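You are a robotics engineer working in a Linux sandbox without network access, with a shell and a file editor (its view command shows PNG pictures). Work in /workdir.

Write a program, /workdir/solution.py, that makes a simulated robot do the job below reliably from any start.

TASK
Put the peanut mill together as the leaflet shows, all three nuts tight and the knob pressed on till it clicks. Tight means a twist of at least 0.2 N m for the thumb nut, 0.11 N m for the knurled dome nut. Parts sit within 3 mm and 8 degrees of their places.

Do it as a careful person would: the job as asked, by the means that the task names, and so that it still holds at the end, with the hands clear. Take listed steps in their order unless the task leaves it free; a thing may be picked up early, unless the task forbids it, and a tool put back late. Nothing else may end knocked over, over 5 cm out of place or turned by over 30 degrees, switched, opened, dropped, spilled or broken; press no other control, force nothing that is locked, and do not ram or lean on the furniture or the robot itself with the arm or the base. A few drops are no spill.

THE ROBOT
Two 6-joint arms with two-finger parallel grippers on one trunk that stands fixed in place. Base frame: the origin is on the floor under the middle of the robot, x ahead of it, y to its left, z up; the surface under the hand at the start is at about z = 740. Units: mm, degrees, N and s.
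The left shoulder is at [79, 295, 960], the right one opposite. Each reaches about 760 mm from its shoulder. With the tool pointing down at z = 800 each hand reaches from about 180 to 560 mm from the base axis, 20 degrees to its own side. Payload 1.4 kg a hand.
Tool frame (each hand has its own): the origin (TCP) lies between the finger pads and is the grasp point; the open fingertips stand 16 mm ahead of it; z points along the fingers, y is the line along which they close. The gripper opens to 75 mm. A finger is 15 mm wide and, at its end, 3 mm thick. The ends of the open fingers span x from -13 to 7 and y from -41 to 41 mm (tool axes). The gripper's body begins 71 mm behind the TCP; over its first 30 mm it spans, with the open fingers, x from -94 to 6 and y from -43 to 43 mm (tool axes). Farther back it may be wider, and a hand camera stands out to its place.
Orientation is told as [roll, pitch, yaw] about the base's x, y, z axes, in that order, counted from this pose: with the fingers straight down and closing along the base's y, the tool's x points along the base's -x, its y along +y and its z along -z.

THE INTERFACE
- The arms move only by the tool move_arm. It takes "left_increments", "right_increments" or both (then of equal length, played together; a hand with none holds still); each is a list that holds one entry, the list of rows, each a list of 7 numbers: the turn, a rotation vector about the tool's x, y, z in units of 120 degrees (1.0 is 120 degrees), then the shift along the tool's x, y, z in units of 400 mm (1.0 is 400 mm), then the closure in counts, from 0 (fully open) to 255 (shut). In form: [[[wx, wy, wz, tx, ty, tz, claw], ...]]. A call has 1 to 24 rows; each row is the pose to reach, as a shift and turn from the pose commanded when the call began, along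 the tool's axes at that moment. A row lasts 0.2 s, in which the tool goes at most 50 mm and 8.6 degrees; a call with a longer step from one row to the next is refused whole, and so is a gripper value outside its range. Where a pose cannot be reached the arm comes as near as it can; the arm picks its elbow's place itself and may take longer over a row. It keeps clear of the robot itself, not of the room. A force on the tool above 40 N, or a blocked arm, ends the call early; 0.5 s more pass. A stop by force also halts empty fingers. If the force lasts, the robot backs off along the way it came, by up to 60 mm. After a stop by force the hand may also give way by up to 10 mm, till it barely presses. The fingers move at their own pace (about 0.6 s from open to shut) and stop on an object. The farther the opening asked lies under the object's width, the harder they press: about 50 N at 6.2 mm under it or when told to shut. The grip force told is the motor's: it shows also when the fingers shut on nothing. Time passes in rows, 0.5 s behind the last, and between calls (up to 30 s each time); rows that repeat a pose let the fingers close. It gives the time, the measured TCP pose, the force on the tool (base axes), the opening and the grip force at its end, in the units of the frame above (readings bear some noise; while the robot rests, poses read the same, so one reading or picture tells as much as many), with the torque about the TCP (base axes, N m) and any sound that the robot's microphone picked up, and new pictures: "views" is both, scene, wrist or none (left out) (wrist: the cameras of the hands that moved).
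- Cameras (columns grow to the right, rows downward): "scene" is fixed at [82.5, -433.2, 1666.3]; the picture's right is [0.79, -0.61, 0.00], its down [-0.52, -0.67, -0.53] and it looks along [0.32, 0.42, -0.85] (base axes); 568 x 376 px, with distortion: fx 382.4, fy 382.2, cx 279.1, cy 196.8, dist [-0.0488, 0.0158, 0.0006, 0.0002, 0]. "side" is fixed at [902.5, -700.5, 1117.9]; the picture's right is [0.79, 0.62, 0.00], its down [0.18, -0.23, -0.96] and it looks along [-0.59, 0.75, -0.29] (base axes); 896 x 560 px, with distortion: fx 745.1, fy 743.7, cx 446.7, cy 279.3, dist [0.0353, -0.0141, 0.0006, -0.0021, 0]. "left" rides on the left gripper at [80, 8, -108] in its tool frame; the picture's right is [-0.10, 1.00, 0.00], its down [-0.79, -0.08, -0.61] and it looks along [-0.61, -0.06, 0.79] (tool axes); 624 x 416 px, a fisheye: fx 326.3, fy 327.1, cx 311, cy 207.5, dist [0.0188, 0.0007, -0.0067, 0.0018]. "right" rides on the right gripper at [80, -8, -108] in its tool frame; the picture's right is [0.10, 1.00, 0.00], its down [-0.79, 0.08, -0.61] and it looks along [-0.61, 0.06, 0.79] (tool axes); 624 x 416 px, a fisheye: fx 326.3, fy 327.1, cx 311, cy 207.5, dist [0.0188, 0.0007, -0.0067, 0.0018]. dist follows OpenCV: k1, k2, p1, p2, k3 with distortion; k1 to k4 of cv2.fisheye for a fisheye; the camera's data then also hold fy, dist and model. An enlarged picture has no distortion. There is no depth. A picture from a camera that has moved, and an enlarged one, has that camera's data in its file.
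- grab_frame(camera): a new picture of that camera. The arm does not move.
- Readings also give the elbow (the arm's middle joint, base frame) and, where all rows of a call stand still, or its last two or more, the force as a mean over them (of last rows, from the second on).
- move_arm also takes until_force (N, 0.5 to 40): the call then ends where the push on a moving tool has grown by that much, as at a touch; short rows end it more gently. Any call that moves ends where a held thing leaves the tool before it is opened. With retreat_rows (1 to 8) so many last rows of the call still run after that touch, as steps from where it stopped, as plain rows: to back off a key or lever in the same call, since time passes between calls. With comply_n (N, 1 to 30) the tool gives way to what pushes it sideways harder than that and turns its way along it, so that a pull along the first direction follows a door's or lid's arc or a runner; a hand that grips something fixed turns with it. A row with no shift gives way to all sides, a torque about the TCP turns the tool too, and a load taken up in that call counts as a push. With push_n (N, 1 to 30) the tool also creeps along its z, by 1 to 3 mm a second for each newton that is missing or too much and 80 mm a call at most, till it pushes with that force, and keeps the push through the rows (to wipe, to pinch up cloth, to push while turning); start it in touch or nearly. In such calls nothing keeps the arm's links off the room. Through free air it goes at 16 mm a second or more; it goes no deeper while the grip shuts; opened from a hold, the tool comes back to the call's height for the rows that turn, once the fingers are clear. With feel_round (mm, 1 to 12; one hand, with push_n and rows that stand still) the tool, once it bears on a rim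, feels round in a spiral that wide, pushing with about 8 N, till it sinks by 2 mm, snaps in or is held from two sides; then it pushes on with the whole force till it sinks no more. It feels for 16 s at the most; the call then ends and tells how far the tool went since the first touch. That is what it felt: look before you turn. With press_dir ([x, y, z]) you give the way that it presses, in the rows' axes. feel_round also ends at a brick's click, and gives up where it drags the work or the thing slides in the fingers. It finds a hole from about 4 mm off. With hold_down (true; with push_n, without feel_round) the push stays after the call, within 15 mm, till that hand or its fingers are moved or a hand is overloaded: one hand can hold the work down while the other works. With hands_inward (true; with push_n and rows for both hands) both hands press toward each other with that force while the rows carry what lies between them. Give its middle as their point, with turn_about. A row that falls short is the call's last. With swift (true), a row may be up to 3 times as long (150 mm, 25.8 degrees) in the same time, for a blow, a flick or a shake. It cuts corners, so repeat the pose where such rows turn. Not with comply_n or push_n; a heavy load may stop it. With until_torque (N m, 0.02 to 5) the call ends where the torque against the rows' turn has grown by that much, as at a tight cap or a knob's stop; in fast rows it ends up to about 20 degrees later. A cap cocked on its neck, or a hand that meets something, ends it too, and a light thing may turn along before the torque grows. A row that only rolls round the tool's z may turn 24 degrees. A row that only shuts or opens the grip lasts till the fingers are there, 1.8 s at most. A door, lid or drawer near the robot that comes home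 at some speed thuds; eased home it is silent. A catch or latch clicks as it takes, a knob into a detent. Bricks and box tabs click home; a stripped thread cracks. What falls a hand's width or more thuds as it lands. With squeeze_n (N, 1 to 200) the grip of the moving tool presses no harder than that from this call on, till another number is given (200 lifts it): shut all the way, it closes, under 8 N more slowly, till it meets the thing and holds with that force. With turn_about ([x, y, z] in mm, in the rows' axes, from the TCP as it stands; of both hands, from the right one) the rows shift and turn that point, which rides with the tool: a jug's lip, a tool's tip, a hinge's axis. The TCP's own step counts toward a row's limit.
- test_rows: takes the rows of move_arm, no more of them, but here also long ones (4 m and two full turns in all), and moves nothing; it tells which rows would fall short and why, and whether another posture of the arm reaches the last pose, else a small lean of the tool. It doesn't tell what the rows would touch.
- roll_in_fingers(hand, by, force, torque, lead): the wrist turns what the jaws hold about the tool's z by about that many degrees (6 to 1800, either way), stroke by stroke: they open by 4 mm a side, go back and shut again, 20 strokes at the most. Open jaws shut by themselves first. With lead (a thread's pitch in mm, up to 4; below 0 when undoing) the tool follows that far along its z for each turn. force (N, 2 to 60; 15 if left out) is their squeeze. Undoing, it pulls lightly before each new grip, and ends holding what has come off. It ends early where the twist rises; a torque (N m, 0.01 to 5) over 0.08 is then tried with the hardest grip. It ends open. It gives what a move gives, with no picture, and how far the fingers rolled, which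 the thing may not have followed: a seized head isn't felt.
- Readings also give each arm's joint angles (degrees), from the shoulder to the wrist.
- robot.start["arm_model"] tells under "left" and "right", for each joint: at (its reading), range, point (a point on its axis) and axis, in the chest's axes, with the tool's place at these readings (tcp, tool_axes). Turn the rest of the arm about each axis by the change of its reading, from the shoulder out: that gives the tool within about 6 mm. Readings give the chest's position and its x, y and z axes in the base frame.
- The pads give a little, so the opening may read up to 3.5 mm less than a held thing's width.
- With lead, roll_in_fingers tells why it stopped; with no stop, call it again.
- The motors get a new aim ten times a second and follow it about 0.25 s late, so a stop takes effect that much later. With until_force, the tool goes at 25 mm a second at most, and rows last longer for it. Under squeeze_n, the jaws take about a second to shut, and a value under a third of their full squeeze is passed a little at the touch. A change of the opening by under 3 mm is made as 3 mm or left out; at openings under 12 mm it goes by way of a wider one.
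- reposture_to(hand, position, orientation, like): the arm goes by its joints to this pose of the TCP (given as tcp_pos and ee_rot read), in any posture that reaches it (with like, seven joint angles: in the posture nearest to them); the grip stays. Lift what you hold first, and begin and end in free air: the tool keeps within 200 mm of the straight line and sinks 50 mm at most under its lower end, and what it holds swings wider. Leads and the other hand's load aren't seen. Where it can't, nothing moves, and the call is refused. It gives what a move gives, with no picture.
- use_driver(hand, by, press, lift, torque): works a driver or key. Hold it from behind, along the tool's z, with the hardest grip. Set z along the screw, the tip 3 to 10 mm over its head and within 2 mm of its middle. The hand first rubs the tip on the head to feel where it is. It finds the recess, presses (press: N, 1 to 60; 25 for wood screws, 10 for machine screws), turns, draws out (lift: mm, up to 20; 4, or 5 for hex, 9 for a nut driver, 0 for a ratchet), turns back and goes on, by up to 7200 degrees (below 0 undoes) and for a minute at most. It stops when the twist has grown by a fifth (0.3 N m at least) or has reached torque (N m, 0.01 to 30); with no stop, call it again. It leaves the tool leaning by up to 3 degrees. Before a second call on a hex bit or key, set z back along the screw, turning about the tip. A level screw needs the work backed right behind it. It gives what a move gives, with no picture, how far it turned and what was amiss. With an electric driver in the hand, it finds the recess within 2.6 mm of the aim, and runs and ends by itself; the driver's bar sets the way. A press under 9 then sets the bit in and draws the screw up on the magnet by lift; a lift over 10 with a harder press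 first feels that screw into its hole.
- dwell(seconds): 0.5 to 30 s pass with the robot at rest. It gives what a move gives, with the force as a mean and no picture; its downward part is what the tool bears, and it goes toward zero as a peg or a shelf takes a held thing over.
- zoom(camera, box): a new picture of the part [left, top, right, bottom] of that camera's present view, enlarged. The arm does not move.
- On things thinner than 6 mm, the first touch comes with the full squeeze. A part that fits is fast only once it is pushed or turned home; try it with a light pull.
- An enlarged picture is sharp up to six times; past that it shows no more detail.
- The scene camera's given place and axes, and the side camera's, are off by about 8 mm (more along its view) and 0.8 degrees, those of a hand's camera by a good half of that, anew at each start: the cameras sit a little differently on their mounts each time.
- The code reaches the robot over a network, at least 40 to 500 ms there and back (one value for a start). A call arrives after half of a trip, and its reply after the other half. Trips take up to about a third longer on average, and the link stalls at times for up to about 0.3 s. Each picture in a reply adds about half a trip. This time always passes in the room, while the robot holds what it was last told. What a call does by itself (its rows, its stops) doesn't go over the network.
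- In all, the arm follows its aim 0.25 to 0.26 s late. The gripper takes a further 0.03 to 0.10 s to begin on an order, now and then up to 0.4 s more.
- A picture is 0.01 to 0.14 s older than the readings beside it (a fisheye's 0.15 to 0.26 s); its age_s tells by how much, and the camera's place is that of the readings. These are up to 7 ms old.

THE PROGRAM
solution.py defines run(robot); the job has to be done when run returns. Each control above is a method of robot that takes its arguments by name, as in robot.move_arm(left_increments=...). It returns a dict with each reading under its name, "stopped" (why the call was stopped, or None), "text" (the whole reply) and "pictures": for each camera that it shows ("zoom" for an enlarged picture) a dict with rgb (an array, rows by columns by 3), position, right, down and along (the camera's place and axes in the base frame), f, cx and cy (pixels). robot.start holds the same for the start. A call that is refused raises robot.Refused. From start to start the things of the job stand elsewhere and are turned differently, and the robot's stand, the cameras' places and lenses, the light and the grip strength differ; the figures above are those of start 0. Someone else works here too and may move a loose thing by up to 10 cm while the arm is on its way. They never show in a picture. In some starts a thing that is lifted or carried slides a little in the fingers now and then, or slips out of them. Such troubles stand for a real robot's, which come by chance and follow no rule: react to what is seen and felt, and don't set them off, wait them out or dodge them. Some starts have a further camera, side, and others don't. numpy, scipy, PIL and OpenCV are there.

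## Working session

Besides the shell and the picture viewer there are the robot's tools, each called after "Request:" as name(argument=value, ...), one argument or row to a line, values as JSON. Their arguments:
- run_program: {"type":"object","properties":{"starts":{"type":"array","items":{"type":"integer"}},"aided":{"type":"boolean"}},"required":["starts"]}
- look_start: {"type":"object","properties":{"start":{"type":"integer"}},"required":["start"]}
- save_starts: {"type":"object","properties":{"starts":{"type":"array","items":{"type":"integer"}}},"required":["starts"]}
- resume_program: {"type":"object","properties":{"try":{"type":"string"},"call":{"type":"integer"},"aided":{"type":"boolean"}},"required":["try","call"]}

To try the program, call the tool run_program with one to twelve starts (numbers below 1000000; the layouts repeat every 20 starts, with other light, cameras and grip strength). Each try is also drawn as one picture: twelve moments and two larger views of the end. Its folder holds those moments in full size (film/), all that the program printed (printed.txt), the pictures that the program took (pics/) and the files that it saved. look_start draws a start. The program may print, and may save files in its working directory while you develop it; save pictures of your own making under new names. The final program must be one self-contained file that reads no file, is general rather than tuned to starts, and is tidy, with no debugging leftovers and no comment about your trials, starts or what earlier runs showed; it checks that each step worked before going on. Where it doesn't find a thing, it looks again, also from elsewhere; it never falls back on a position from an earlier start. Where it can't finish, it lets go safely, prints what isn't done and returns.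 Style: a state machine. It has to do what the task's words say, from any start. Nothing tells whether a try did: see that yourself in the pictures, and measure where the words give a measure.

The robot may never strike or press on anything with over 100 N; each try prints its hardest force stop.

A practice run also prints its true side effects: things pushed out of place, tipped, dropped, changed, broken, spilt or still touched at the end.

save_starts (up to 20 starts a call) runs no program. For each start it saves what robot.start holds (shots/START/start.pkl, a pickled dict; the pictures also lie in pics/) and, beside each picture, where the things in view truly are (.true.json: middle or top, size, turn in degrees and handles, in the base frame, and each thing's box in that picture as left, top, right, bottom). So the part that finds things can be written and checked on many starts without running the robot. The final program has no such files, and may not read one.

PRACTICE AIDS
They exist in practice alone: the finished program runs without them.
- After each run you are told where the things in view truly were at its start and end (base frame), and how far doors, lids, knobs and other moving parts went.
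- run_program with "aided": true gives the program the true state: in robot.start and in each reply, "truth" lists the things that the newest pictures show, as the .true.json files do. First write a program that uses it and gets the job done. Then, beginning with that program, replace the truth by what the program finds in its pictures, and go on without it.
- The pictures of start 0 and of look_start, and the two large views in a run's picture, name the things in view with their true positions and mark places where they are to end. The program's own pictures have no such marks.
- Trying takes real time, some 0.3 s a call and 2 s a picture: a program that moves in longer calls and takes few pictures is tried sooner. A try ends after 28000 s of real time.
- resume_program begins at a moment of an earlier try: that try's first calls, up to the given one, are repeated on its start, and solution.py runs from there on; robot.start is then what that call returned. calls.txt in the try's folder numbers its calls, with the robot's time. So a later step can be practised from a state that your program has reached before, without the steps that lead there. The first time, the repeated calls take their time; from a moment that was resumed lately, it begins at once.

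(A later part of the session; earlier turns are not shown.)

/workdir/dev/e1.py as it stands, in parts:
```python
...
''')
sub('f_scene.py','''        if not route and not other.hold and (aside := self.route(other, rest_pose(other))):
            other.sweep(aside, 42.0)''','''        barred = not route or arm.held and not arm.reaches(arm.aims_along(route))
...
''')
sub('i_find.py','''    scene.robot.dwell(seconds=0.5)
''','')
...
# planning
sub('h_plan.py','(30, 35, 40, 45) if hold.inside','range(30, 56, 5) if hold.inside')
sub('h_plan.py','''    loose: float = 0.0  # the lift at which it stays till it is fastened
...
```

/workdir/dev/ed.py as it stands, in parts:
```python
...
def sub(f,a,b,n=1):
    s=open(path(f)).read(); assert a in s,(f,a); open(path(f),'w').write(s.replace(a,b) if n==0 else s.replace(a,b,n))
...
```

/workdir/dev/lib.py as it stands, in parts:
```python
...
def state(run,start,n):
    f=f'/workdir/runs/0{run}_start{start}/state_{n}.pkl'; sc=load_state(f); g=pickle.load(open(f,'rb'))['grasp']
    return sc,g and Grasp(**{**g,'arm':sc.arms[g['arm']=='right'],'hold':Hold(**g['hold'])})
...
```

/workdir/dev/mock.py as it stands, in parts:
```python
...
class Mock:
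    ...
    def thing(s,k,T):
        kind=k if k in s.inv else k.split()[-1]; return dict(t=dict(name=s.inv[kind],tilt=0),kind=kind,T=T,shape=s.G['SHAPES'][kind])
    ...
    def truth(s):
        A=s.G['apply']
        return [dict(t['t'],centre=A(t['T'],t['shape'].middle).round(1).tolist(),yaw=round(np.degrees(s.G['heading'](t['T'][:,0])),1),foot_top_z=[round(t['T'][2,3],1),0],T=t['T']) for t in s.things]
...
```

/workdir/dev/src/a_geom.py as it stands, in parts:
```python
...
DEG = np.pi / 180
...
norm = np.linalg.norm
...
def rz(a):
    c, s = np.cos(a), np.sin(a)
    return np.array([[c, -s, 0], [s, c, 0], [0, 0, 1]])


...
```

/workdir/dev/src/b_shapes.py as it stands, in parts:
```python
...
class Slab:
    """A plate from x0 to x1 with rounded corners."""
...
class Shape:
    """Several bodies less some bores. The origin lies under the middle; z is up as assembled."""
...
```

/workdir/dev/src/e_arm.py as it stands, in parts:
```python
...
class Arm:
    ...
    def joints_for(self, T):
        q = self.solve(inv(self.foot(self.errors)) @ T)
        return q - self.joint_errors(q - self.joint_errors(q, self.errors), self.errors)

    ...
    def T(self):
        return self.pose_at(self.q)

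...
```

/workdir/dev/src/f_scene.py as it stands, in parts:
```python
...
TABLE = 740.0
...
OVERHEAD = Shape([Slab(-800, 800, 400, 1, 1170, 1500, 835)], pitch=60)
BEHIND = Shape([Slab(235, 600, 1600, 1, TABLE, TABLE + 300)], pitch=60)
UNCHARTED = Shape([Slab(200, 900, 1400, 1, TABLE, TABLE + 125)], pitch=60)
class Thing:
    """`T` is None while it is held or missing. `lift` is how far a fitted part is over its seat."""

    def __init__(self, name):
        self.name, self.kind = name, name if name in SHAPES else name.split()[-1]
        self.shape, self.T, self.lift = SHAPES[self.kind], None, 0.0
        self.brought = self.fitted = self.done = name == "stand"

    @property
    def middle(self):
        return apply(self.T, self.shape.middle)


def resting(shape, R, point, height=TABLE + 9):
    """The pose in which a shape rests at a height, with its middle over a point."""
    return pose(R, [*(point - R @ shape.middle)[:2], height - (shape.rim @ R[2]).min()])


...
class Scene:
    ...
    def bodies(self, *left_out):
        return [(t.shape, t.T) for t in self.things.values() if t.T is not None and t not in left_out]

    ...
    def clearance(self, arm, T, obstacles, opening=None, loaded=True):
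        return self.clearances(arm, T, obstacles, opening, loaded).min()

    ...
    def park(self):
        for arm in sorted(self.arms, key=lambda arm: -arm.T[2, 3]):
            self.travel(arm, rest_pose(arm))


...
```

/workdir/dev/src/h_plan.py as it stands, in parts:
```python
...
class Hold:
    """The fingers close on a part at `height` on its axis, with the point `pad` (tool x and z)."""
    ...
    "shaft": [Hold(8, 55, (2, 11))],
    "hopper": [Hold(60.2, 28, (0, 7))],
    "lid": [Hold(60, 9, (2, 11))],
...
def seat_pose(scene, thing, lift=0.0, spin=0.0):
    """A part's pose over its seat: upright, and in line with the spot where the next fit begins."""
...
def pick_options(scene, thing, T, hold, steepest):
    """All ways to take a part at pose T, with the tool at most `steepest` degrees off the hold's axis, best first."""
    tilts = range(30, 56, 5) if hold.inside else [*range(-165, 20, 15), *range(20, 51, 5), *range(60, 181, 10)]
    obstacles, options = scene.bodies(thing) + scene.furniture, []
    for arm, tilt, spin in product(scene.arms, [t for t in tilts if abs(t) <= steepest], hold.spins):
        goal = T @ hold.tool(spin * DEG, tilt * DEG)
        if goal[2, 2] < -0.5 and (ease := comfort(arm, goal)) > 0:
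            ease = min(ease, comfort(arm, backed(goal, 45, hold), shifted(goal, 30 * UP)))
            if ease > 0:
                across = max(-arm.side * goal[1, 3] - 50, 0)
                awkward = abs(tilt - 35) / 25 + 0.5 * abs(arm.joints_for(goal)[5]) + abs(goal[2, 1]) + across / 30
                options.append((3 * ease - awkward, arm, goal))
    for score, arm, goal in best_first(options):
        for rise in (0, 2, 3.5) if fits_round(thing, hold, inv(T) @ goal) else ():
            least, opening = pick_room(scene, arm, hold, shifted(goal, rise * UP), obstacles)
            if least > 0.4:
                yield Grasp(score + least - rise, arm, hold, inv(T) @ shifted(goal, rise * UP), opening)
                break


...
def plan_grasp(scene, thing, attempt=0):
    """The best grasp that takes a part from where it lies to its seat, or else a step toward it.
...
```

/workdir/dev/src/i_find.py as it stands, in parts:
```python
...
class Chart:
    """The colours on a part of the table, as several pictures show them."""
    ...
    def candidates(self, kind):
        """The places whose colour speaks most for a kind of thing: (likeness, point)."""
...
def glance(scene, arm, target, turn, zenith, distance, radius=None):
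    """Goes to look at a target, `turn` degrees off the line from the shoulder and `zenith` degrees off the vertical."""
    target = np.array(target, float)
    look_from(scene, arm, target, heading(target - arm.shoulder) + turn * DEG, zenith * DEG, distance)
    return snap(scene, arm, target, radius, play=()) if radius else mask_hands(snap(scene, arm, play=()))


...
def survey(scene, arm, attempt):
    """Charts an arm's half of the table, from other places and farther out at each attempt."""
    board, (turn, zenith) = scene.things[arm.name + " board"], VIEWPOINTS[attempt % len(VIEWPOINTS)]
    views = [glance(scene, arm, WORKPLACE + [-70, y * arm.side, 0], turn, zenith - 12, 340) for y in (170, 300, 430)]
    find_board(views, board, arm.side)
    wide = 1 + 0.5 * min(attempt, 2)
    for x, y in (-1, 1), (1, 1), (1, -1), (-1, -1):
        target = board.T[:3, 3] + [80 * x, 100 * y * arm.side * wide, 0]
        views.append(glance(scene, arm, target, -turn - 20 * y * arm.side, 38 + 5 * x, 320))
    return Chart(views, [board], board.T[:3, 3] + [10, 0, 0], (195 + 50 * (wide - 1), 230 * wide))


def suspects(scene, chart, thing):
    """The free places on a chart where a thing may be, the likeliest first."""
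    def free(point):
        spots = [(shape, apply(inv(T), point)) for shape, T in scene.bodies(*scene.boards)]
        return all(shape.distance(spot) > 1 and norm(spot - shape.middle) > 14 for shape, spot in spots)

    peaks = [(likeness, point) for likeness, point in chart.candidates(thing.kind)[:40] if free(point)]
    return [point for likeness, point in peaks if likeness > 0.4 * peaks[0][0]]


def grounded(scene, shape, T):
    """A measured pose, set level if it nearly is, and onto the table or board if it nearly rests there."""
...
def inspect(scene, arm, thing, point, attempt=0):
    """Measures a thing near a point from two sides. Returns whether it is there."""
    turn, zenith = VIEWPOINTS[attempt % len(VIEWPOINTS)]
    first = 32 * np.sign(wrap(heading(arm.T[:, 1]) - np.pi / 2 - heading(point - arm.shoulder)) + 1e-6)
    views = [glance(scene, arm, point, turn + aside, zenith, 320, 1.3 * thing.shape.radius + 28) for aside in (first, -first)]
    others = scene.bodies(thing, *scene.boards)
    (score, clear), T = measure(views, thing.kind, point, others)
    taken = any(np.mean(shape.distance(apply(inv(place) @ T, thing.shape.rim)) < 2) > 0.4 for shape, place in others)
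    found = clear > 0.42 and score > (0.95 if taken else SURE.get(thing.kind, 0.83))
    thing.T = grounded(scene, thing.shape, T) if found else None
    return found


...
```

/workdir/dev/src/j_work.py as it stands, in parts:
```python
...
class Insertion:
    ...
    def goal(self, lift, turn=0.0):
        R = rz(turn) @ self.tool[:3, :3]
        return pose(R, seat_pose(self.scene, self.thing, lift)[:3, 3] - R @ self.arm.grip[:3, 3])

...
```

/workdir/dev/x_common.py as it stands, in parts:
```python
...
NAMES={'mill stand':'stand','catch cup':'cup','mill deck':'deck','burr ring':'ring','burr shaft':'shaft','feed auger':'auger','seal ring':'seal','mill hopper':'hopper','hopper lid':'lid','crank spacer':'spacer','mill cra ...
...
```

View /workdir/m.png

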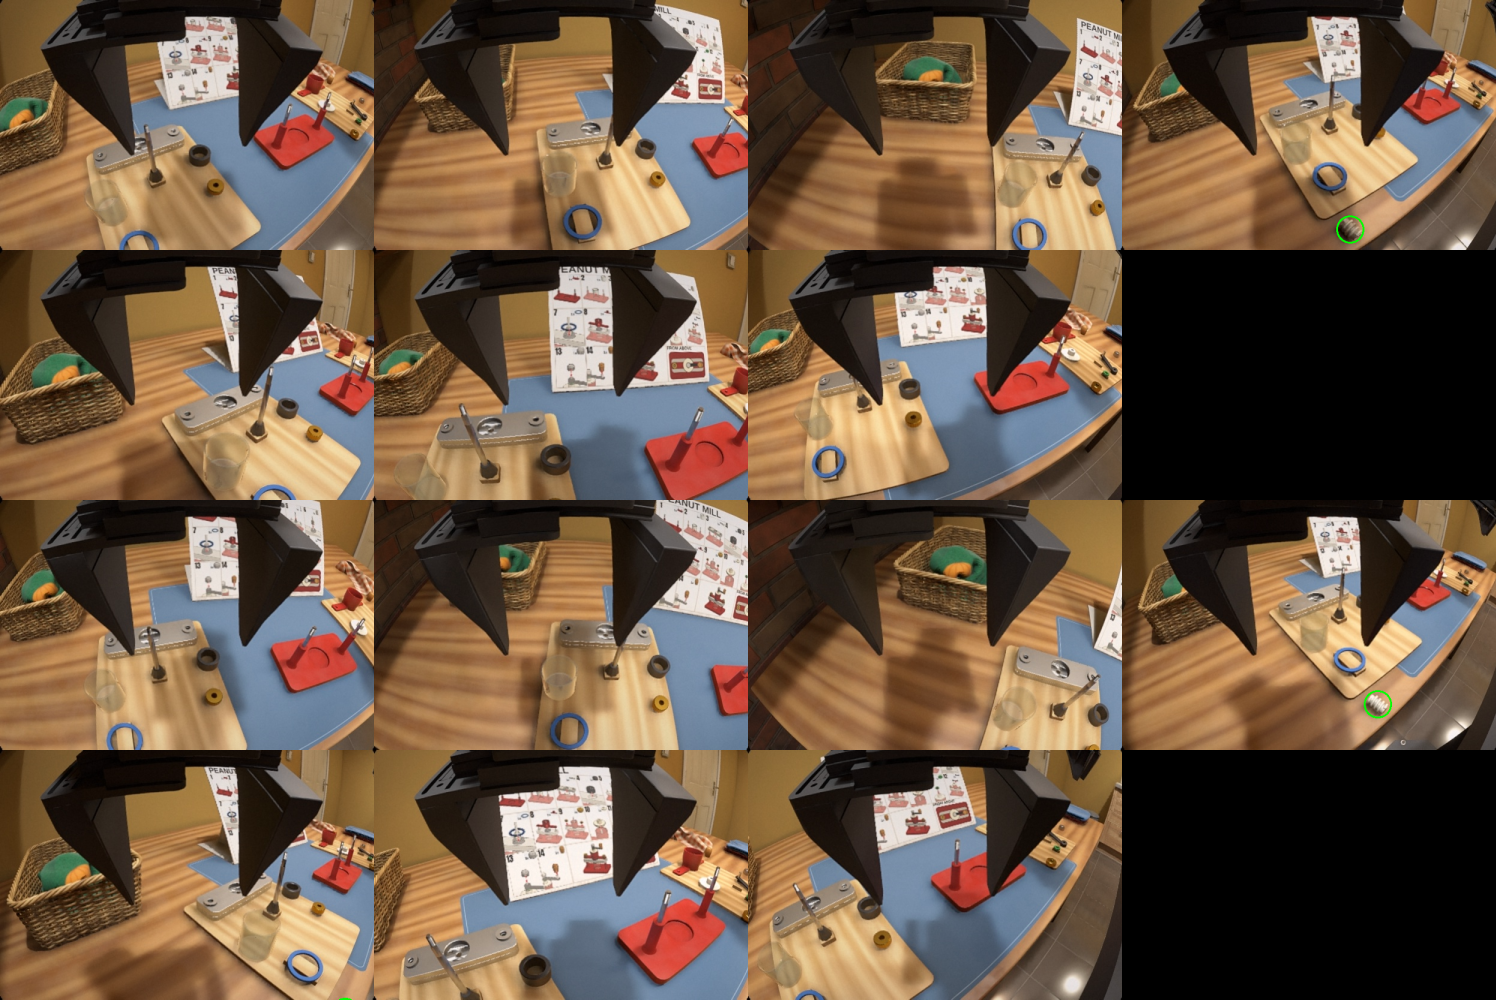

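```bash
cd /workdir/dev; cp -r src /tmp/src_030; sed -n 1,75p src/g_look.py; cat src/k_fasten.py; cat ed.py
```

```text
# ----------------------------------------------------------------------------
# Looking with the hand cameras, and calibrating them and the arms.
# ----------------------------------------------------------------------------

PLAY = 0.2 * DEG, 1.1  # how far a calibrated tool may be from where it is reckoned


def view_pose(arm, target, distance, zenith, yaw, aside=20 * DEG):
    """The tool pose whose camera sees a target `aside` from the direction of the fingers."""
    R = tool_axes(yaw, zenith - aside)
    return pose(R, target - distance * tool_axes(yaw, zenith)[:, 2] - R @ arm.mount[:3, 3])


def look_from(scene, arm, target, yaw, zenith=68 * DEG, distance=270.0):
    """Brings a camera as near as it can get to the given line of sight on a target."""
    obstacles, options = scene.obstacles(arm), []
    for turn, dip, farther in product(range(-75, 76, 15), (0, -10, 10, -20, 20, -32, 30, -42), (0, -30, 30, -60, 60, 100, 160)):
        options.append((-(turn / 25) ** 2 - (dip / 15) ** 2 - (farther / 50) ** 2, distance + farther, zenith + dip * DEG, yaw + turn * DEG))
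    for margin, (_, *sight) in product((30, 14), best_first(options)):
        T = view_pose(arm, target, *sight)
        if arm.slack(T) > 5 * DEG and scene.clearance(arm, T, obstacles, FULL_OPENING) > margin:
            scene.travel(arm, T)
            if arm.opening < FULL_OPENING - 3:
                arm.jaws(FULL_OPENING)
            return
    raise Trouble(f"the {arm.name} camera finds no place to look from")


def snap(scene, arm, centre=None, radius=0.0, play=PLAY):
    """A hand camera's view: all of it, or a ball in it enlarged."""
    scene.come_to_rest(arm)
    if centre is None:
        picture = scene.robot.grab_frame(camera=arm.name)["pictures"][arm.name]
    else:
        local = apply(inv(arm.T @ arm.mount), centre)
        size = np.array(arm.lens["rgb"].shape[1::-1])
        half = np.clip(arm.lens["f"] * np.arctan(radius / norm(local)), size[0] / 12, size[1] / 2 - 1)
        middle = np.clip(lens_pixels(arm.lens, local), half, size - half)
        box = np.r_[middle - half, middle + half].round().astype(int).tolist()
        picture = scene.robot.zoom(camera=arm.name, box=box)["pictures"]["zoom"]
    arm.read = camera_pose(picture) @ inv(arm.told_mount)
    view = View(picture, Frame(arm.T, *play), arm.mount)
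    other = scene.other(arm)
    view.hands = [(gripper_shape(round(arm.opening)), view.frame), (gripper_shape(round(other.opening)), Frame(other.T))]
    return view


def fit(views, placed, reaches, others=()):
    """Fits (shape, frame) pairs to pictures, looking ever less far for their edges. Returns the last matches."""
    for reach in reaches:
        bodies = [(shape, frame.T) for shape, frame in placed] + list(others)
        outlines = [(view, frame, *view.outline(shape, frame.T, bodies)) for view in views for shape, frame in placed]
        matches = [Match(*outline, reach) for outline in outlines if len(outline[2]) > 7]
        seen = {frame for match in matches for frame in match.frame.chain()}
        hidden = {frame: inv(frame.parent.T) @ frame.T for _, frame in placed if frame.parent and frame not in seen}
        if matches:
            adjust(matches, reach * np.array([0.4, 0.3, 0.22, 0.16]))
        for frame, offset in hidden.items():
            frame.T = rigid(frame.parent.T @ offset)
    return matches


def agreement(matches, frame=None):
    """The share of a frame's edge points that the pictures confirm, from 0 to 1."""
    trust = [m.residuals(0.3)[3] for m in matches if frame in (None, m.frame)]
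    return float(np.concatenate(trust).mean() / 0.87) if trust else 0.0


def clarity(views, shape, T, others=()):
    """How well the pictures' edges run along a shape's outline. Unlike the agreement, it is low on patterned cloth or print."""
    return search(views, shape, [T], 0.5, 0.35, others)[0][0]


def refined(views, shape, T, reaches, others=()):
    """Fits a single shape. Returns its agreement and its pose."""
# ----------------------------------------------------------------------------
# Screwing and pressing.
# ----------------------------------------------------------------------------


class Screwing:
    """Runs a thumb nut down its thread, stroke by stroke: the hand swings round the nut's axis."""

    PITCH = 1.25
    TORQUE = 0.36  # N m, safely over the 0.2 that count as tight

    def __init__(self, scene, arm, thing, beside=()):
        self.scene, self.arm, self.thing, self.hold = scene, arm, thing, HOLDS[thing.kind]
        self.opening, obstacles = self.hold.opening(14), [*scene.obstacles(arm, thing), *beside]
        self.score, self.tilt, self.first, self.last = max(self.arcs(obstacles), default=(0, 0, 0, 0))
        self.yaw = (self.first + self.last) / 2

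    def tool(self, yaw, tilt=None, sink=0.0):
        return shifted(self.hold.tool(yaw, tilt or self.tilt), self.thing.T[:3, 3] - UP * sink)

    def arcs(self, obstacles):
        """The strokes that the arm has room for: (score, tilt, first yaw, last yaw)."""
        yaws = heading(self.thing.T[:3, 3] - self.arm.shoulder) + np.arange(70, -71, -10) * DEG
        for tilt in np.array([14, 20, 26, 32, 40]) * DEG:
            poses = [self.tool(yaw, tilt, self.thing.lift) for yaw in yaws]
            ease = [comfort(self.arm, T) * (self.scene.clearance(self.arm, T, obstacles, self.opening) > 0.5) for T in poses]
            for a, b in combinations(range(len(yaws)), 2):
                if b - a > 5 and min(ease[a:b + 1]) > 0:
                    yield (b - a) * min(ease[a:b + 1]) ** 2 * (1 - tilt), tilt, yaws[a], yaws[b]

    def look(self, reach=3):
        Gauge(self.scene, [self.arm], self.thing.middle, 60, reach)

    def swing(self, yaw, step, force=0.0, **options):
        yaws = self.yaw + (yaw - self.yaw) * eased(abs(yaw - self.yaw) / step)
        stopped = self.arm.play([self.arm.bearing(self.tool(a), -force * UP) for a in yaws], **options)
        self.yaw = yaw + wrap(heading(self.arm.T[:, 1]) - np.pi / 2 - yaw) if stopped else yaw
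        return stopped

    def regrip(self, squeeze, look):
        self.arm.jaws(self.opening)
        self.swing(self.first, 16 * DEG, swift=True)
        if look:
            self.look()
        if norm(self.arm.miss(self.tool(self.first))[3:]) > 2:
            self.arm.settle(self.tool(self.first), 1.5, 1.5, 3 * DEG, tries=3)
        grip_on(self.arm, self.hold, self.thing.name, squeeze)

    def spin(self, stroke):
        """One quick stroke with a light grip. Returns whether the nut seemed to hold back."""
        self.regrip(14, look=stroke % 6 == 5)
        stopped = self.swing(self.last, 7.5 * DEG, 1.0 if stroke < 3 else 0.3, until_torque=0.12)
        way = min(self.PITCH * (self.first - self.yaw) / (2 * np.pi), self.thing.lift)
        self.thing.lift, self.thing.T = self.thing.lift - way, shifted(self.thing.T, -way * UP)
        return stopped

    def wrench(self):
        """One slow stroke with the hardest grip. Returns whether it reached the torque."""
        self.regrip(200, look=False)
        return self.swing(self.first - 36 * DEG, 1.7 * DEG, until_torque=self.TORQUE)

    def tighten(self):
        return self.wrench() and self.wrench()

    def run(self):
        if not self.score:
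            raise Trouble(f"there is no room to turn the {self.thing.name}")
        self.arm.jaws(self.opening)
        self.scene.travel(self.arm, backed(self.tool(self.yaw), 45))
        self.look(reach=6)
        self.arm.settle(self.tool(self.yaw), 1.0, 1.5, 2 * DEG, step=10, tries=3)
        turns = self.thing.lift / self.PITCH + 4
        for stroke in range(int(turns * 2 * np.pi / (self.first - self.last))):
            if (self.spin(stroke) or self.thing.lift == 0) and self.tighten():
                return release(self.arm)
        raise Trouble(f"the {self.thing.name} does not get tight")


class DomeScrewing(Screwing):
    """The crank's small hexagon slips at about 0.1 N m, so the hand also leans on the nut to brake the shaft."""

    PITCH = 1.0
    TORQUE = 0.14  # N m, over the 0.11 that count as tight
    LIMIT = 0.24

    def pressure(self):
        """The hardest push whose aims, which lie far beyond the tool, the robot still takes."""
        poses = [self.tool(self.first - turn * DEG) for turn in range(0, 61, 10)]
        for force in np.arange(min(24, *map(self.arm.strength, poses)), 11.9, -2):
            if self.arm.reaches([self.arm.bearing(T, -(force + 0.5) * UP) for T in poses]):
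                return force
        raise Trouble("the hand has no room to lean on the dome")

    def wrench(self, torque=TORQUE):
        self.regrip(200, look=False)
        force = self.pressure()
        self.arm.glide(self.arm.bearing(self.tool(self.yaw), -force * UP), 6)
        reached = self.swing(self.first - 60 * DEG, 2.8 * DEG, force, until_torque=torque)
        if not reached:
            self.arm.line(self.tool(self.yaw), 8)
        return reached

    def tighten(self):
        if not self.wrench():
            return False
        for _ in range(3):
            self.wrench(self.LIMIT)
        return True


def pin_grips(scene, arm, tilts, turn=0.0):
    """The ways to hold the crank's pin, or the knob on it, through a turn: (comfort, yaw, tilt)."""
    crank, knob = scene.things["crank"], scene.things["knob"]
    hold = HOLDS["knob" if knob.fitted else "pin"]
    swing = about(crank.T[:3, 3], rz(turn))
    before, after = scene.obstacles(arm), scene.obstacles(arm, crank, knob)
    for yaw, tilt in product(np.arange(-100, 101, 10) * DEG, np.array(tilts) * DEG):
        poses = [backed(pin_tool(scene, yaw, tilt), d) for d in (0, 20, 45)]
        ease = comfort(arm, *poses, *(swing @ poses))
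        if ease > 0.1 and all(min(scene.clearance(arm, T, before, hold.opening(22)),
                                  scene.clearance(arm, swing @ T, after, hold.opening(22))) > 2 for T in poses):
            yield ease, yaw, tilt


def pin_tool(scene, yaw, tilt):
    hold = HOLDS["knob" if scene.things["knob"].fitted else "pin"]
    return shifted(hold.tool(yaw, tilt), seat_pose(scene, scene.things["knob"])[:3, 3])


def take_pin(scene, arm, yaw, tilt):
    """Takes hold of the crank's pin, or of the knob on it."""
    hold = HOLDS["knob" if scene.things["knob"].fitted else "pin"]
    arm.jaws(hold.opening(22))
    scene.travel(arm, backed(pin_tool(scene, yaw, tilt), 45))
    Gauge(scene, [arm], scene.things["crank"].middle, 70, reach=6)
    arm.settle(pin_tool(scene, yaw, tilt), 1.2, 1.5, 2 * DEG, step=10, tries=4)
    grip_on(arm, hold, "crank's handle")


def find_crank(scene):
    """Measures with both cameras which way the crank points."""
    crank, knob = scene.things["crank"], scene.things["knob"]
    hub = crank.T[:3, 3]
    for arm in scene.arms:
        look_from(scene, arm, hub, -arm.side * 40 * DEG, 60 * DEG, 300)
    gauge = Gauge(scene, scene.arms, hub, 100, reach=6)
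    poses = [seat_pose(scene, crank, 0.4, yaw * DEG) @ pose(ry(DROOP)) for yaw in range(0, 360, 3)]
    crank.T = search(gauge.views, crank.shape, poses, 1.5, 1.6, scene.bodies(crank, knob))[0][1]
    if knob.fitted:
        knob.T = design_pose(scene, knob)
    gauge.fit(3)
    if gauge.agreement[crank] < 0.65:
        raise Trouble("the crank does not show on the shaft")


def crank_turn(scene, side):
    """The turn that is missing till the crank points along the stand, to the left (1) or the right (-1)."""
    return wrap(heading(side * scene.stand.T[:, 0]) - heading(scene.things["crank"].T[:, 0]))


def turn_crank(scene, side, tolerance):
    for _ in range(6):
        find_crank(scene)
        missing = crank_turn(scene, side)
        if abs(missing) < tolerance:
            return
        scene.park()
        options = [(4 * share + 2 * ease, missing * share, arm, yaw, tilt) for share, arm in product((1, 0.6, 0.3), scene.arms)
                   for ease, yaw, tilt in pin_grips(scene, arm, (30, 45), missing * share)]
        if not options:
            break
        _, turn, arm, yaw, tilt = max(options, key=lambda option: option[0])
        take_pin(scene, arm, yaw, tilt)
        hub, start = scene.things["crank"].T[:3, 3], pin_tool(scene, yaw, tilt)
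        arm.follow([about(hub, rz(turn * t)) @ start for t in eased(abs(turn) / (4 * DEG))])
        arm.settle(about(hub, rz(turn)) @ start, 2, 4, 4 * DEG, tries=2)
        release(arm, 18)
    raise Trouble("the crank does not line up with the stand")


def crank_hand(scene):
    """The arm that is farther from the mill; the crank is to point its way."""
    return max(scene.arms, key=lambda arm: norm(arm.shoulder - scene.stand.middle))


def tighten_nut(scene, nut, attempt):
    scene.park()
    options = [(screwing.score, screwing) for arm in scene.arms if (screwing := Screwing(scene, arm, nut)).score]
    if not options:
        raise Trouble(f"there is no room to turn the {nut.name}")
    ranked(options, attempt // 2)[1].run()


def tighten_dome(scene, dome, attempt):
    """The shaft turns freely, so one hand holds the crank while the nearer one turns the nut."""
    helper = scene.other(crank_hand(scene)) if attempt % 4 == 3 else crank_hand(scene)
    turn_crank(scene, helper.side, 25 * DEG)
    scene.park()
    inward, options = heading(-scene.things["crank"].T[:, 0]), []
    for ease, yaw, tilt in pin_grips(scene, helper, (60, 70, 80)):
        if abs(wrap(yaw - inward)) < 42 * DEG:
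            body = arm_body(helper, pin_tool(scene, yaw, tilt), 16)
            options.append((DomeScrewing(scene, scene.other(helper), dome, [body]).score + min(2 * ease, 1), yaw, tilt))
    if not options:
        raise Trouble("no hand can hold the crank")
    take_pin(scene, helper, *ranked(options, attempt)[1:])
    DomeScrewing(scene, scene.other(helper), dome).run()
    scene.travel(scene.other(helper), rest_pose(scene.other(helper)))
    release(helper, 18)


def bear_down(arm):
    """Presses ever harder on what the hand holds, till it clicks. Past the arm's plain strength that takes `push_n`."""
    start = arm.T
    for force in (6, 9, *range(12, 31, 2)):
        here = shifted(start, UP * (arm.T - start)[2, 3])
        aim = arm.bearing(here, -force * UP)
        if force < arm.strength(here):
            arm.glide(aim, 4)
        else:
            way = unit((aim - arm.bearing(here, (8 - force) * UP))[:3, 3] @ arm.command[:3, :3])
            turned = pose(aim[:3, :3], arm.command[:3, 3])
            arm.play([blend(arm.command, turned, t) for t in eased(5)], push_n=force, press_dir=way.tolist())
        if arm.clicked or (start - arm.T)[2, 3] > 34:
            break
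    arm.reset()
    arm.line(shifted(start, -3 * UP), 6)


def press_knob(scene, knob, attempt):
    """The hand presses steeply, because its wrist gives least that way."""
    if not scene.clicked:
        scene.park()
        options = [(2 * ease - 5 * tilt - abs(wrap(yaw - heading(knob.middle - arm.shoulder))), arm, yaw, tilt)
                   for arm in scene.arms for ease, yaw, tilt in pin_grips(scene, arm, range(10, 41, 5))]
        if not options:
            raise Trouble("no hand can press the knob")
        _, arm, yaw, tilt = ranked(options, 2 * attempt)
        take_pin(scene, arm, yaw, tilt)
        bear_down(arm)
        release(arm, 18)
    find_crank(scene)
    if not scene.clicked:
        raise Trouble("the knob did not click")
def path(f): return '/workdir/dev/'+(f if f.startswith(('x_','mock','lib','t')) else 'src/'+f).removesuffix('.py')+'.py'
def sub(f,a,b,n=1):
    s=open(path(f)).read(); assert a in s,(f,a); open(path(f),'w').write(s.replace(a,b) if n==0 else s.replace(a,b,n))
def cut(f,a,b,new):
    s=open(path(f)).read(); i=s.index(a); j=s.index(b,i) if b else len(s); open(path(f),'w').write(s[:i]+new+s[j:])
```

```bash
cd /workdir/dev; diff -r src /tmp/src_030 && echo same
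python3 - <<'E'
from ed import *
sub('h_plan.py','''"hopper": [Hold(60.2, 28, (0, 7))],''','''"hopper": [Hold(60.2, 28, (0, 7)), Hold(60.2, 45, (1.5, 11))],''')
sub('h_plan.py','''*range(20, 51, 5), *range(60, 181, 10)]''','''*range(20, 66, 5), *range(70, 181, 10)]''')
sub('h_plan.py','''if goal[2, 2] < -0.5 and (ease''','''if goal[2, 2] < -0.4 and (ease''')
sub('f_scene.py','''BEHIND = Shape([Slab(235, 600, 1600, 1, TABLE, TABLE + 300)], pitch=60)''','''BEHIND = Shape([Slab(235, 600, 1000, 1, TABLE, TABLE + 300, 300), Slab(275, 600, 1600, 1, TABLE, TABLE + 300)], pitch=60)''')
E
grep -n "class Slab" -A16 src/b_shapes.py
cat > t31.py <<'E'
from lib import *
sc,g=state(30,136,541)
h=sc.things['hopper']
for x,y,yaw in [(776,-321,84),(750,-330,84),(790,-340,84),(800,-370,84),(776,-400,60),(776,-330,30),(770,-290,120)]:
    h.T=resting(h.shape,rz(yaw*DEG),np.array([x,y,740.]),740); t=time.time()
    try:
        g=plan_grasp(sc,h); T=h.T@g.tool
        print(x,y,yaw,'->',g.arm.name,g.hold.height,round(g.score,1),g.opening,'tilt',round(np.arccos(-T[2,2])/DEG),np.round(g.arm.joints_for(T)/DEG),'stopover',None if g.stopover is None else g.stopover[:3,3],round(time.time()-t,1))
        if g.stopover is None:
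            B=seat_pose(sc,h,0,g.spin)@g.tool; print('   seat q',np.round(g.arm.joints_for(B)/DEG),sc.clearance(g.arm,B,sc.bodies(h)+sc.furniture,70))
    except Trouble as e: print(x,y,yaw,e)
E
python3 t31.py
```

```text
same
66:class Slab:
67-    """A plate from x0 to x1 with rounded corners."""
68-
69-    def __init__(self, x0, x1, width, corner, z0, z1, y=0.0):
70-        self.centre, self.corner, self.z = np.array([(x0 + x1) / 2, y]), corner, (z0, z1)
71-        self.half = np.array([(x1 - x0) / 2, width / 2]) - corner
72-
73-    def flat_distance(self, P):
74-        a = np.abs(P[..., 0] - self.centre[0]) - self.half[0]
75-        b = np.abs(P[..., 1] - self.centre[1]) - self.half[1]
76-        return np.minimum(np.maximum(a, b), 0) + np.hypot(np.maximum(a, 0), np.maximum(b, 0)) - self.corner
77-
78-    def distance(self, P):
79-        return extruded(self.flat_distance(P), P[..., 2], *self.z)
80-
81-    def creases(self, pitch):
82-        signs = np.array([[1, 1], [-1, 1], [-1, -1], [1, -1], [1, 1]])
776 -321 84 -> right 45 7.7 75.0 tilt 60 [-1. 78. 41. -0.  4.  1.] stopover None 0.4
   seat q [ 46.  19. 124. -16.  34.  22.] 25.22310666757377
750 -330 84 -> right 40 8.7 75.0 tilt 55 [-2. 75. 46.  3.  3.  1.] stopover None 0.2
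   seat q [ 45.  21. 119.  -9.  31.  24.] 24.218987553399966
790 -340 84 no hand can take the hopper as it seems to lie
800 -370 84 no hand can take the hopper as it seems to lie
776 -400 60 -> right 45 6.2 75.0 tilt 60 [-6. 82. 33.  4.  7.  3.] stopover None 0.3
   seat q [ 41.  16. 130. -25.  18.  10.] 25.349383915262415
776 -330 30 -> right 45 7.5 75.0 tilt 60 [-3. 78. 41. -0. -3. -3.] stopover None 0.4
   seat q [ 25.  19. 125. -18. -34. -24.] 25.723070849664108
770 -290 120 -> right 28 -0.4 75.0 tilt 55 [ 1. 84. 28. 12.  0. -1.] stopover None 0.2
   seat q [49. 34. 95. 29. 51. 63.] 21.70992767517512
```

```bash
cd /workdir/dev; python3 - <<'E'
from ed import *
sub('f_scene.py','TABLE + 300, 300), Slab(275','TABLE + 300, 270), Slab(275')
sub('f_scene.py','''        self.brought = self.fitted = self.done = name == "stand"
''','''        self.brought = self.fitted = self.done = name == "stand"
        self.not_at = []
''')
sub('f_scene.py','''    """`T` is None while it is held or missing. `lift` is how far a fitted part is over its seat."""''','''    """`T` is None while it is held or missing. `lift` is how far a fitted part is over its seat.

    `not_at` lists the places where the present search for it was in vain.
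    """''')
sub('i_find.py','''    for x, y in (-1, 1), (1, 1), (1, -1), (-1, -1):
        target = board.T[:3, 3] + [80 * x, 100 * y * arm.side * wide, 0]
        views.append(glance(scene, arm, target, -turn - 20 * y * arm.side, 38 + 5 * x, 320))
    return Chart(views, [board], board.T[:3, 3] + [10, 0, 0], (195 + 50 * (wide - 1), 230 * wide))''','''    for x, y in (-1, 1), (1, 1), (1, -1), (-1, -1), (-2, 0):
        target = board.T[:3, 3] + [80 * x, 100 * y * arm.side * wide, 0]
        views.append(glance(scene, arm, target, -turn - 20 * y * arm.side, 38 + 5 * x, 320))
    return Chart(views, [board], board.T[:3, 3], (205 + 50 * (wide - 1), 230 * wide))''')
sub('i_find.py','''    peaks = [(likeness, point) for likeness, point in chart.candidates(thing.kind)[:40] if free(point)]
''','''    peaks = [(likeness, point) for likeness, point in chart.candidates(thing.kind)[:60]
             if all(norm(point - tried) > 20 for tried in thing.not_at) and free(point)]
''')
sub('i_find.py','''    thing.T = grounded(scene, thing.shape, T) if found else None
''','''    thing.T = grounded(scene, thing.shape, T) if found else None
    thing.not_at = [] if found else thing.not_at + [point] * int(score < 0.66 and clear < 0.3)
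''')
E
cat > t31.py <<'E'
import glob,re,numpy as np
# how low do scores of true places get?
for f in sorted(glob.glob('/workdir/runs/030*/notes.log')):
    for l in open(f):
        m=re.match(r'# (\d+) measure (\w+) \[([^\]]*)\] \[([^\]]*)\].*\| \[([^\]]*)\]',l)
        if m:
            s=np.array(m[3].split(),float); p=np.array(m[4].split(),float); t=np.array(m[5].split(','),float)
            if np.linalg.norm((p-t)[:2])<45 and (s[0]<0.8 or s[1]<0.45): print(f[14:-10],m[1],m[2],s,p,t)
E
python3 t31.py; cat mock.py | head -60; cat x_log.py | head -70
```

```text
030_start123 321 auger [0.9  0.41] [285. 263. 750.] [289. 257. 750.]
030_start127 187 crank [0.71 0.41] [ 415. -416.  763.] [ 400. -421.  769.]
"""crude stand-in robot: catches Python errors and planning failures before a real try. usage: mock.py START..."""
import sys,os,glob,json,pickle,runpy,time,traceback
import numpy as np,cv2
from scipy.spatial.transform import Rotation
sys.path.insert(0,'/workdir/dev'); import kin
COL=dict(stand=(170,45,35),hopper=(170,45,35),cup=(150,130,105),deck=(175,160,140),ring=(60,55,55),shaft=(120,105,95),auger=(215,195,160),seal=(40,65,125),nut=(170,120,20),lid=(225,210,180),spacer=(50,130,55),crank=(45,40,40),dome=(200,190,180),knob=(150,90,35),board=(205,160,100))
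class Mock:
    class Refused(Exception): pass
    def __init__(s,G,n):
        s.G=G; S=pickle.load(open(f'/workdir/shots/{n%20}/start.pkl','rb')); s.t=0; s.T={h:kin.read_pose(S,h) for h in kin.SIDE}; s.cmd=dict(s.T); s.op={h:75. for h in s.T}; s.held={}
        s.lens={h:S['pictures'][h] for h in s.T}; s.M={h:kin.inv(s.T[h])@G['camera_pose'](s.lens[h]) for h in s.T}
        seen={(t['name'],tuple(t['centre'])):t for f in glob.glob(f'/workdir/shots/{n%20}/pics/*.true.json') for t in json.load(open(f))['things']}
        s.things=[dict(t=t,kind=G['NAMES'][t['name']],T=G['true_pose'](t)) for t in seen.values()]
        f=f'/tmp/gt{n%20+20}.pkl'; s.inv={v:k for k,v in G['NAMES'].items()}
        if os.path.exists(f): s.things=[s.thing(k,T) for k,T in pickle.load(open(f,'rb')).items()]
        for t in s.things: t['shape']=G['SHAPES'][t['kind']]
        s.start={**S,'truth':s.truth()}; s.pics=0
    def thing(s,k,T):
        kind=k if k in s.inv else k.split()[-1]; return dict(t=dict(name=s.inv[kind],tilt=0),kind=kind,T=T,shape=s.G['SHAPES'][kind])
    def adopt(s,sc,truth):
        s.things=[s.thing(k,t.T) for k,t in sc.things.items() if t.T is not None]
        for a in sc.arms:
            T=a.T; a.errors=0*a.errors; a.bias=np.eye(4); a.trim[:]=0; a.mount=a.told_mount=s.M[a.name]; a.read=a.command=s.T[a.name]=s.cmd[a.name]=T; s.op[a.name]=a.opening
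            if a.held: s.things.append(s.thing(a.held.name,T@a.grip)); s.held[a.name]=(s.things[-1],a.grip)
    def truth(s):
        A=s.G['apply']
        return [dict(t['t'],centre=A(t['T'],t['shape'].middle).round(1).tolist(),yaw=round(np.degrees(s.G['heading'](t['T'][:,0])),1),foot_top_z=[round(t['T'][2,3],1),0],T=t['T']) for t in s.things]
    def reply(s,**k):
        r=dict(stopped=None,time_s=round(s.t,1),text='',pictures={}); r.update(k)
        for h,T in s.T.items(): r.update({h+'_tcp_pos':T[:3,3].round(2).tolist(),h+'_ee_rot':Rotation.from_matrix(T[:3,:3]@kin.DOWN).as_euler('xyz',degrees=True).round(2).tolist(),h+'_joint angles':[0]*7,h+'_opening':s.op[h],h+'_contact_force':(0.6*(T-s.cmd[h])[:3,3]).tolist(),h+'_moment':[0,0,0],h+'_grasp_force':30*(h in s.held)})
        return r
    def dwell(s,seconds): s.t+=seconds+.5; return s.reply()
    def test_rows(s,**k): return s.reply(text='every row is in reach')
    def reposture_to(s,hand,**k): s.cmd[hand]=s.T[hand]; return s.reply()
    def move_arm(s,**k):
        G=s.G; n=0
        for h in s.T:
            if h+'_increments' not in k: continue
            rows=k[h+'_increments'][0]; P=s.cmd[h]; n=len(rows); assert 1<=n<=24
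            for r in rows:
                T=s.cmd[h]@kin.pose(kin.rot(np.radians(120)*np.array(r[:3])),400*np.array(r[3:6])); d,a=G['gap'](P,T); P=T; f=3 if k.get('swift') else 1
                if d>50*f or np.degrees(a)>8.6*f or not 0<=r[6]<=255: raise s.Refused(f'step {d} {np.degrees(a)} {r[6]}')
                q=kin.ik(h,T)
                if q is None or any(q<kin.Q_LO) or any(q>kin.Q_HI): print('MOCK unreachable',h,T[:3,3])
            z0=s.T[h][2,3]; s.cmd[h]=T; T=T.copy(); op=75*(1-rows[-1][6]/255)
            if h in s.held and (op<s.op[h]-.5 if s.held[h][0]['kind']=='deck' else op>s.op[h]+.5): del s.held[h]; s.op[h]=op
            for t in s.things:
                if t['kind']=='deck' and h not in s.held and s.op[h]<34<op and np.linalg.norm((T-t['T'])[:3,3])<35: s.held[h]=(t,kin.inv(T)@t['T']); s.op[h]=34
            if h in s.held:
                t,g=s.held[h]; oth=[(o['shape'],o['T']) for o in s.things if o is not t]
                if 'MOCK_FLOOR' in G:
                    T[2,3]+=max(0,G['MOCK_FLOOR'](s,t,T@g))
                if t['kind']=='stand':
                    e=np.array([75*np.sign(kin.inv(g)[0,3]),0,0]); p=G['apply'](T@g,e)*[1,1,0]+[0,0,740]; o=G['apply'](t['T'],-e); u=G['unit'](p-o)
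                    t['T']=kin.pose(G['rz'](G['heading'](u*e[0])),p-75*u); s.held[h]=(t,kin.inv(T)@t['T'])
                elif not any(f.kind==t['kind'] and G['gap'](f.T,t['T'])[0]<20 for f in G['JOB'].scene.mill): t['T']=T@g
                elif t['kind'] in('crank','knob'):
                    c=[x for x in s.things if x['kind']=='crank'][0]; p=G['apply'](T@g,[68.3*(t is c),0,0]); M=G['about'](c['T'][:3,3],G['rz'](G['heading'](p-c['T'][:3,3])-G['heading'](c['T'][:,0])))
                    for x in {id(x):x for x in(c,t)}.values(): x['T']=M@x['T']
                    s.held[h]=(t,kin.inv(T)@t['T'])
import zlib
_run=run; STOP=globals().get('STOP'); SAVE=globals().get('SAVE',0)
def tr(t): return brief(TAP.truth.get(t.name))
def att(T): return f"lean {angle_between(T[:3,2],UP)/DEG:.0f} yaw {heading(T[:,0])/DEG:.0f}"
def pack(v):
    p=dict(v.picture); p['rgb']=cv2.imencode('.jpg',p['rgb'],[1,95])[1]
    return dict(pic=p,T=v.frame.T,mount=v.mount,masked=not v.hands,hands=[([k for k in range(80) if k in OPEN and gripper_shape(k) is h][0],f.T) for h,f in v.hands])
OPEN=set()
@after(globals(),'snap')
def _(r,sc,*a,**k): OPEN.update(round(x.opening) for x in sc.arms); r.T0=r.frame.T.copy()
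def dump(name,views,**k):
    V=[dict(pack(v),T=v.T0) for v in views]
    pickle.dump(dict(views=V,truth=TAP.truth,things={n:t.T for n,t in JOB.scene.things.items()},**k),open(f'{TAP.n:04d}_{name}.pkl','wb'))
def save():
    sc=JOB.scene; g=JOB.grasp
    pickle.dump(dict(n=TAP.n,truth=TAP.truth,things={n:{k:v for k,v in vars(t).items() if k!='shape'} for n,t in sc.things.items()},
      arms=[{k:(v.name if isinstance(v,Thing) else vars(v) if isinstance(v,Hold) else v) for k,v in vars(a).items() if k not in('robot','reply','lens')} for a in sc.arms],lens=[{**a.lens,'rgb':None} for a in sc.arms],
      job=(JOB.calibrated,JOB.positioned,JOB.aligned),grasp=g and {**vars(g),'arm':g.arm.name,'hold':vars(g.hold)}),open(f'state_{TAP.n}.pkl','wb'))
for _s in State:
    if _s.name in('DONE','CHOOSE'): continue
    def _w(self,f=getattr(Job,_s.name.lower()),n=_s.name):
        if STOP and STOP(self,n): raise SystemExit
        note('==',n,self.part and self.part.name,'t',round(TAP.time),'cpu',round(time.process_time())); save()
        try: return f(self)
        except self.troubles as e: note('TROUBLE',e); print(TAP.n,end=' '); raise
    setattr(Job,_s.name.lower(),_w)
@after(globals(),'survey')
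def _(r,sc,a,*x): dump('survey_'+a.name,r.views)
@after(globals(),'measure')
def _(r,views,kind,point,others):
    m=apply(r[1],SHAPES[kind].middle); c=[t for t in TAP.truth.values() if NAMES.get(t['name'])==kind]; t=min(c,key=lambda t:norm(t['centre']-m),default=None)
    note('measure',kind,np.round(r[0],2),m.round(),att(r[1]),'|',brief(t)); dump('measure_'+kind,views,kind=kind,point=point,result=r)
@after(globals(),'plan_grasp')
def _(g,sc,t,*x): note('plan',t.name,g.arm.name,'score',round(g.score,1),'open',g.opening,'tilt',round(angle_between(g.tool[:3,2],-UP)/DEG),'q',(g.arm.joints_for(t.T@g.tool)/DEG).round(),'rest',g.rest,'' if g.stopover is None else 'STOPOVER '+att(g.stopover))
@after(globals(),'locate_stand')
def _(r,sc,*a,**k): note('stand',round(agreement(TAP.matches),2),sc.stand.T[:2,3],att(sc.stand.T),'|',tr(sc.stand))
@after(Sighting,'__init__')
def _(r,s,*a): note('sighting',round(s.agreement,2),s.stand_pose()[:3,3])
@after(globals(),'grip_on')
def _(r,a,h,n,*x):
    if not x: note('grip',n,a.opening)
@after(Job,'fasten')
def _(r,j): t=[p for p in j.parts if p.done][-1]; note('DONE',t.name,tr(t))
def load(robot,run,n):
    S=pickle.load(open(f'/workdir/runs/{run}/state_{n}.pkl','rb')); TAP.n=n; TAP.truth={**S['truth'],**TAP.truth}
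    TAP.start={**robot.start,'pictures':{h:{**l,'rgb':np.zeros((416,624,3),np.uint8)} for h,l in zip(('left','right'),S['lens'])}}
    job=Job(TAP); sc=job.scene; job.calibrated,job.positioned,job.aligned=S['job']
    for name,d in S['things'].items(): vars(sc.things[name]).update(d)
    for a,d in zip(sc.arms,S['arms']): vars(a).update(d); a.held=a.held and sc.things[a.held]; a.hold=a.hold and Hold(**a.hold)
    if g:=S['grasp']: job.grasp=Grasp(**{**g,'arm':sc.arms[g['arm']=='right'],'hold':Hold(**g['hold'])})
    if sc.boards[1].T is not None: sc.charted()
    if MOCK: robot.adopt(sc,S['truth'])
    return job
def run(robot):
    global JOB
    try:
        Tap(robot); R=globals().get('RESUME',{}).get(START); JOB=load(robot,*R) if R else Job(TAP); JOB.run()
    except SystemExit: pass
    except Exception: print(''.join(traceback.format_exc().splitlines(True)[-7:]))
    import resource; print('calls',TAP.n,'cpu',round(time.process_time()),'MB',resource.getrusage(0).ru_maxrss//1024)
if MOCK:
    ERROR_MEAN[:]=0; STIFFNESS*=3
    def _near(kind,p): return min([t['T'] for t in TAP.r.things if t['kind']==kind],key=lambda T:norm(T[:3,3]-p))
    def calibrate_camera(*a): pass
    def calibrate_arms(arms,S): return _near('stand',0)
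    def stand_near(v,p,r): return 0.5,_near('stand',0)
    def information(*a): return np.eye(6)
    def find_board(v,b,s): b.T=_near(b.name,0)
    def suspects(sc,c,t): return [apply(_near(t.kind,[500,300*(1 if 'left' in t.name else -1),740]),t.shape.middle)]
    def measure(v,kind,p,*a): return (0.9,0.7),_near(kind,p)
```

```bash
cd /workdir/dev; python3 - <<'E'
from ed import *
sub('i_find.py','thing.not_at + [point] * int','thing.not_at[-15:] + [point] * int')
sub('f_scene.py','lists the places where','lists the last places where')
E
cat x_stop.py; cat > x_sv.py <<'E'
def find_things(scene, arm, things, attempt):
    for attempt in (0,1):
        scene.park()
        chart = survey(scene, arm, attempt)
        out=[]
        for t in things:
            c=[np.array(x['centre']) for x in TAP.truth.values() if NAMES.get(x['name'])==t.kind]
            out.append(next((k for k,p in enumerate(suspects(scene,chart,t)) if min([norm((p-x)[:2]) for x in c],default=99)<35),None))
        print(arm.name,attempt,arm.T[:3,3].round(),(arm.q/DEG).round(),out)
    if arm.name=='right': raise SystemExit
E
python3 build.py x_common.py x_stop.py x_log.py x_sv.py
```

```text
STOP=lambda j,n: j.attempt>3
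```

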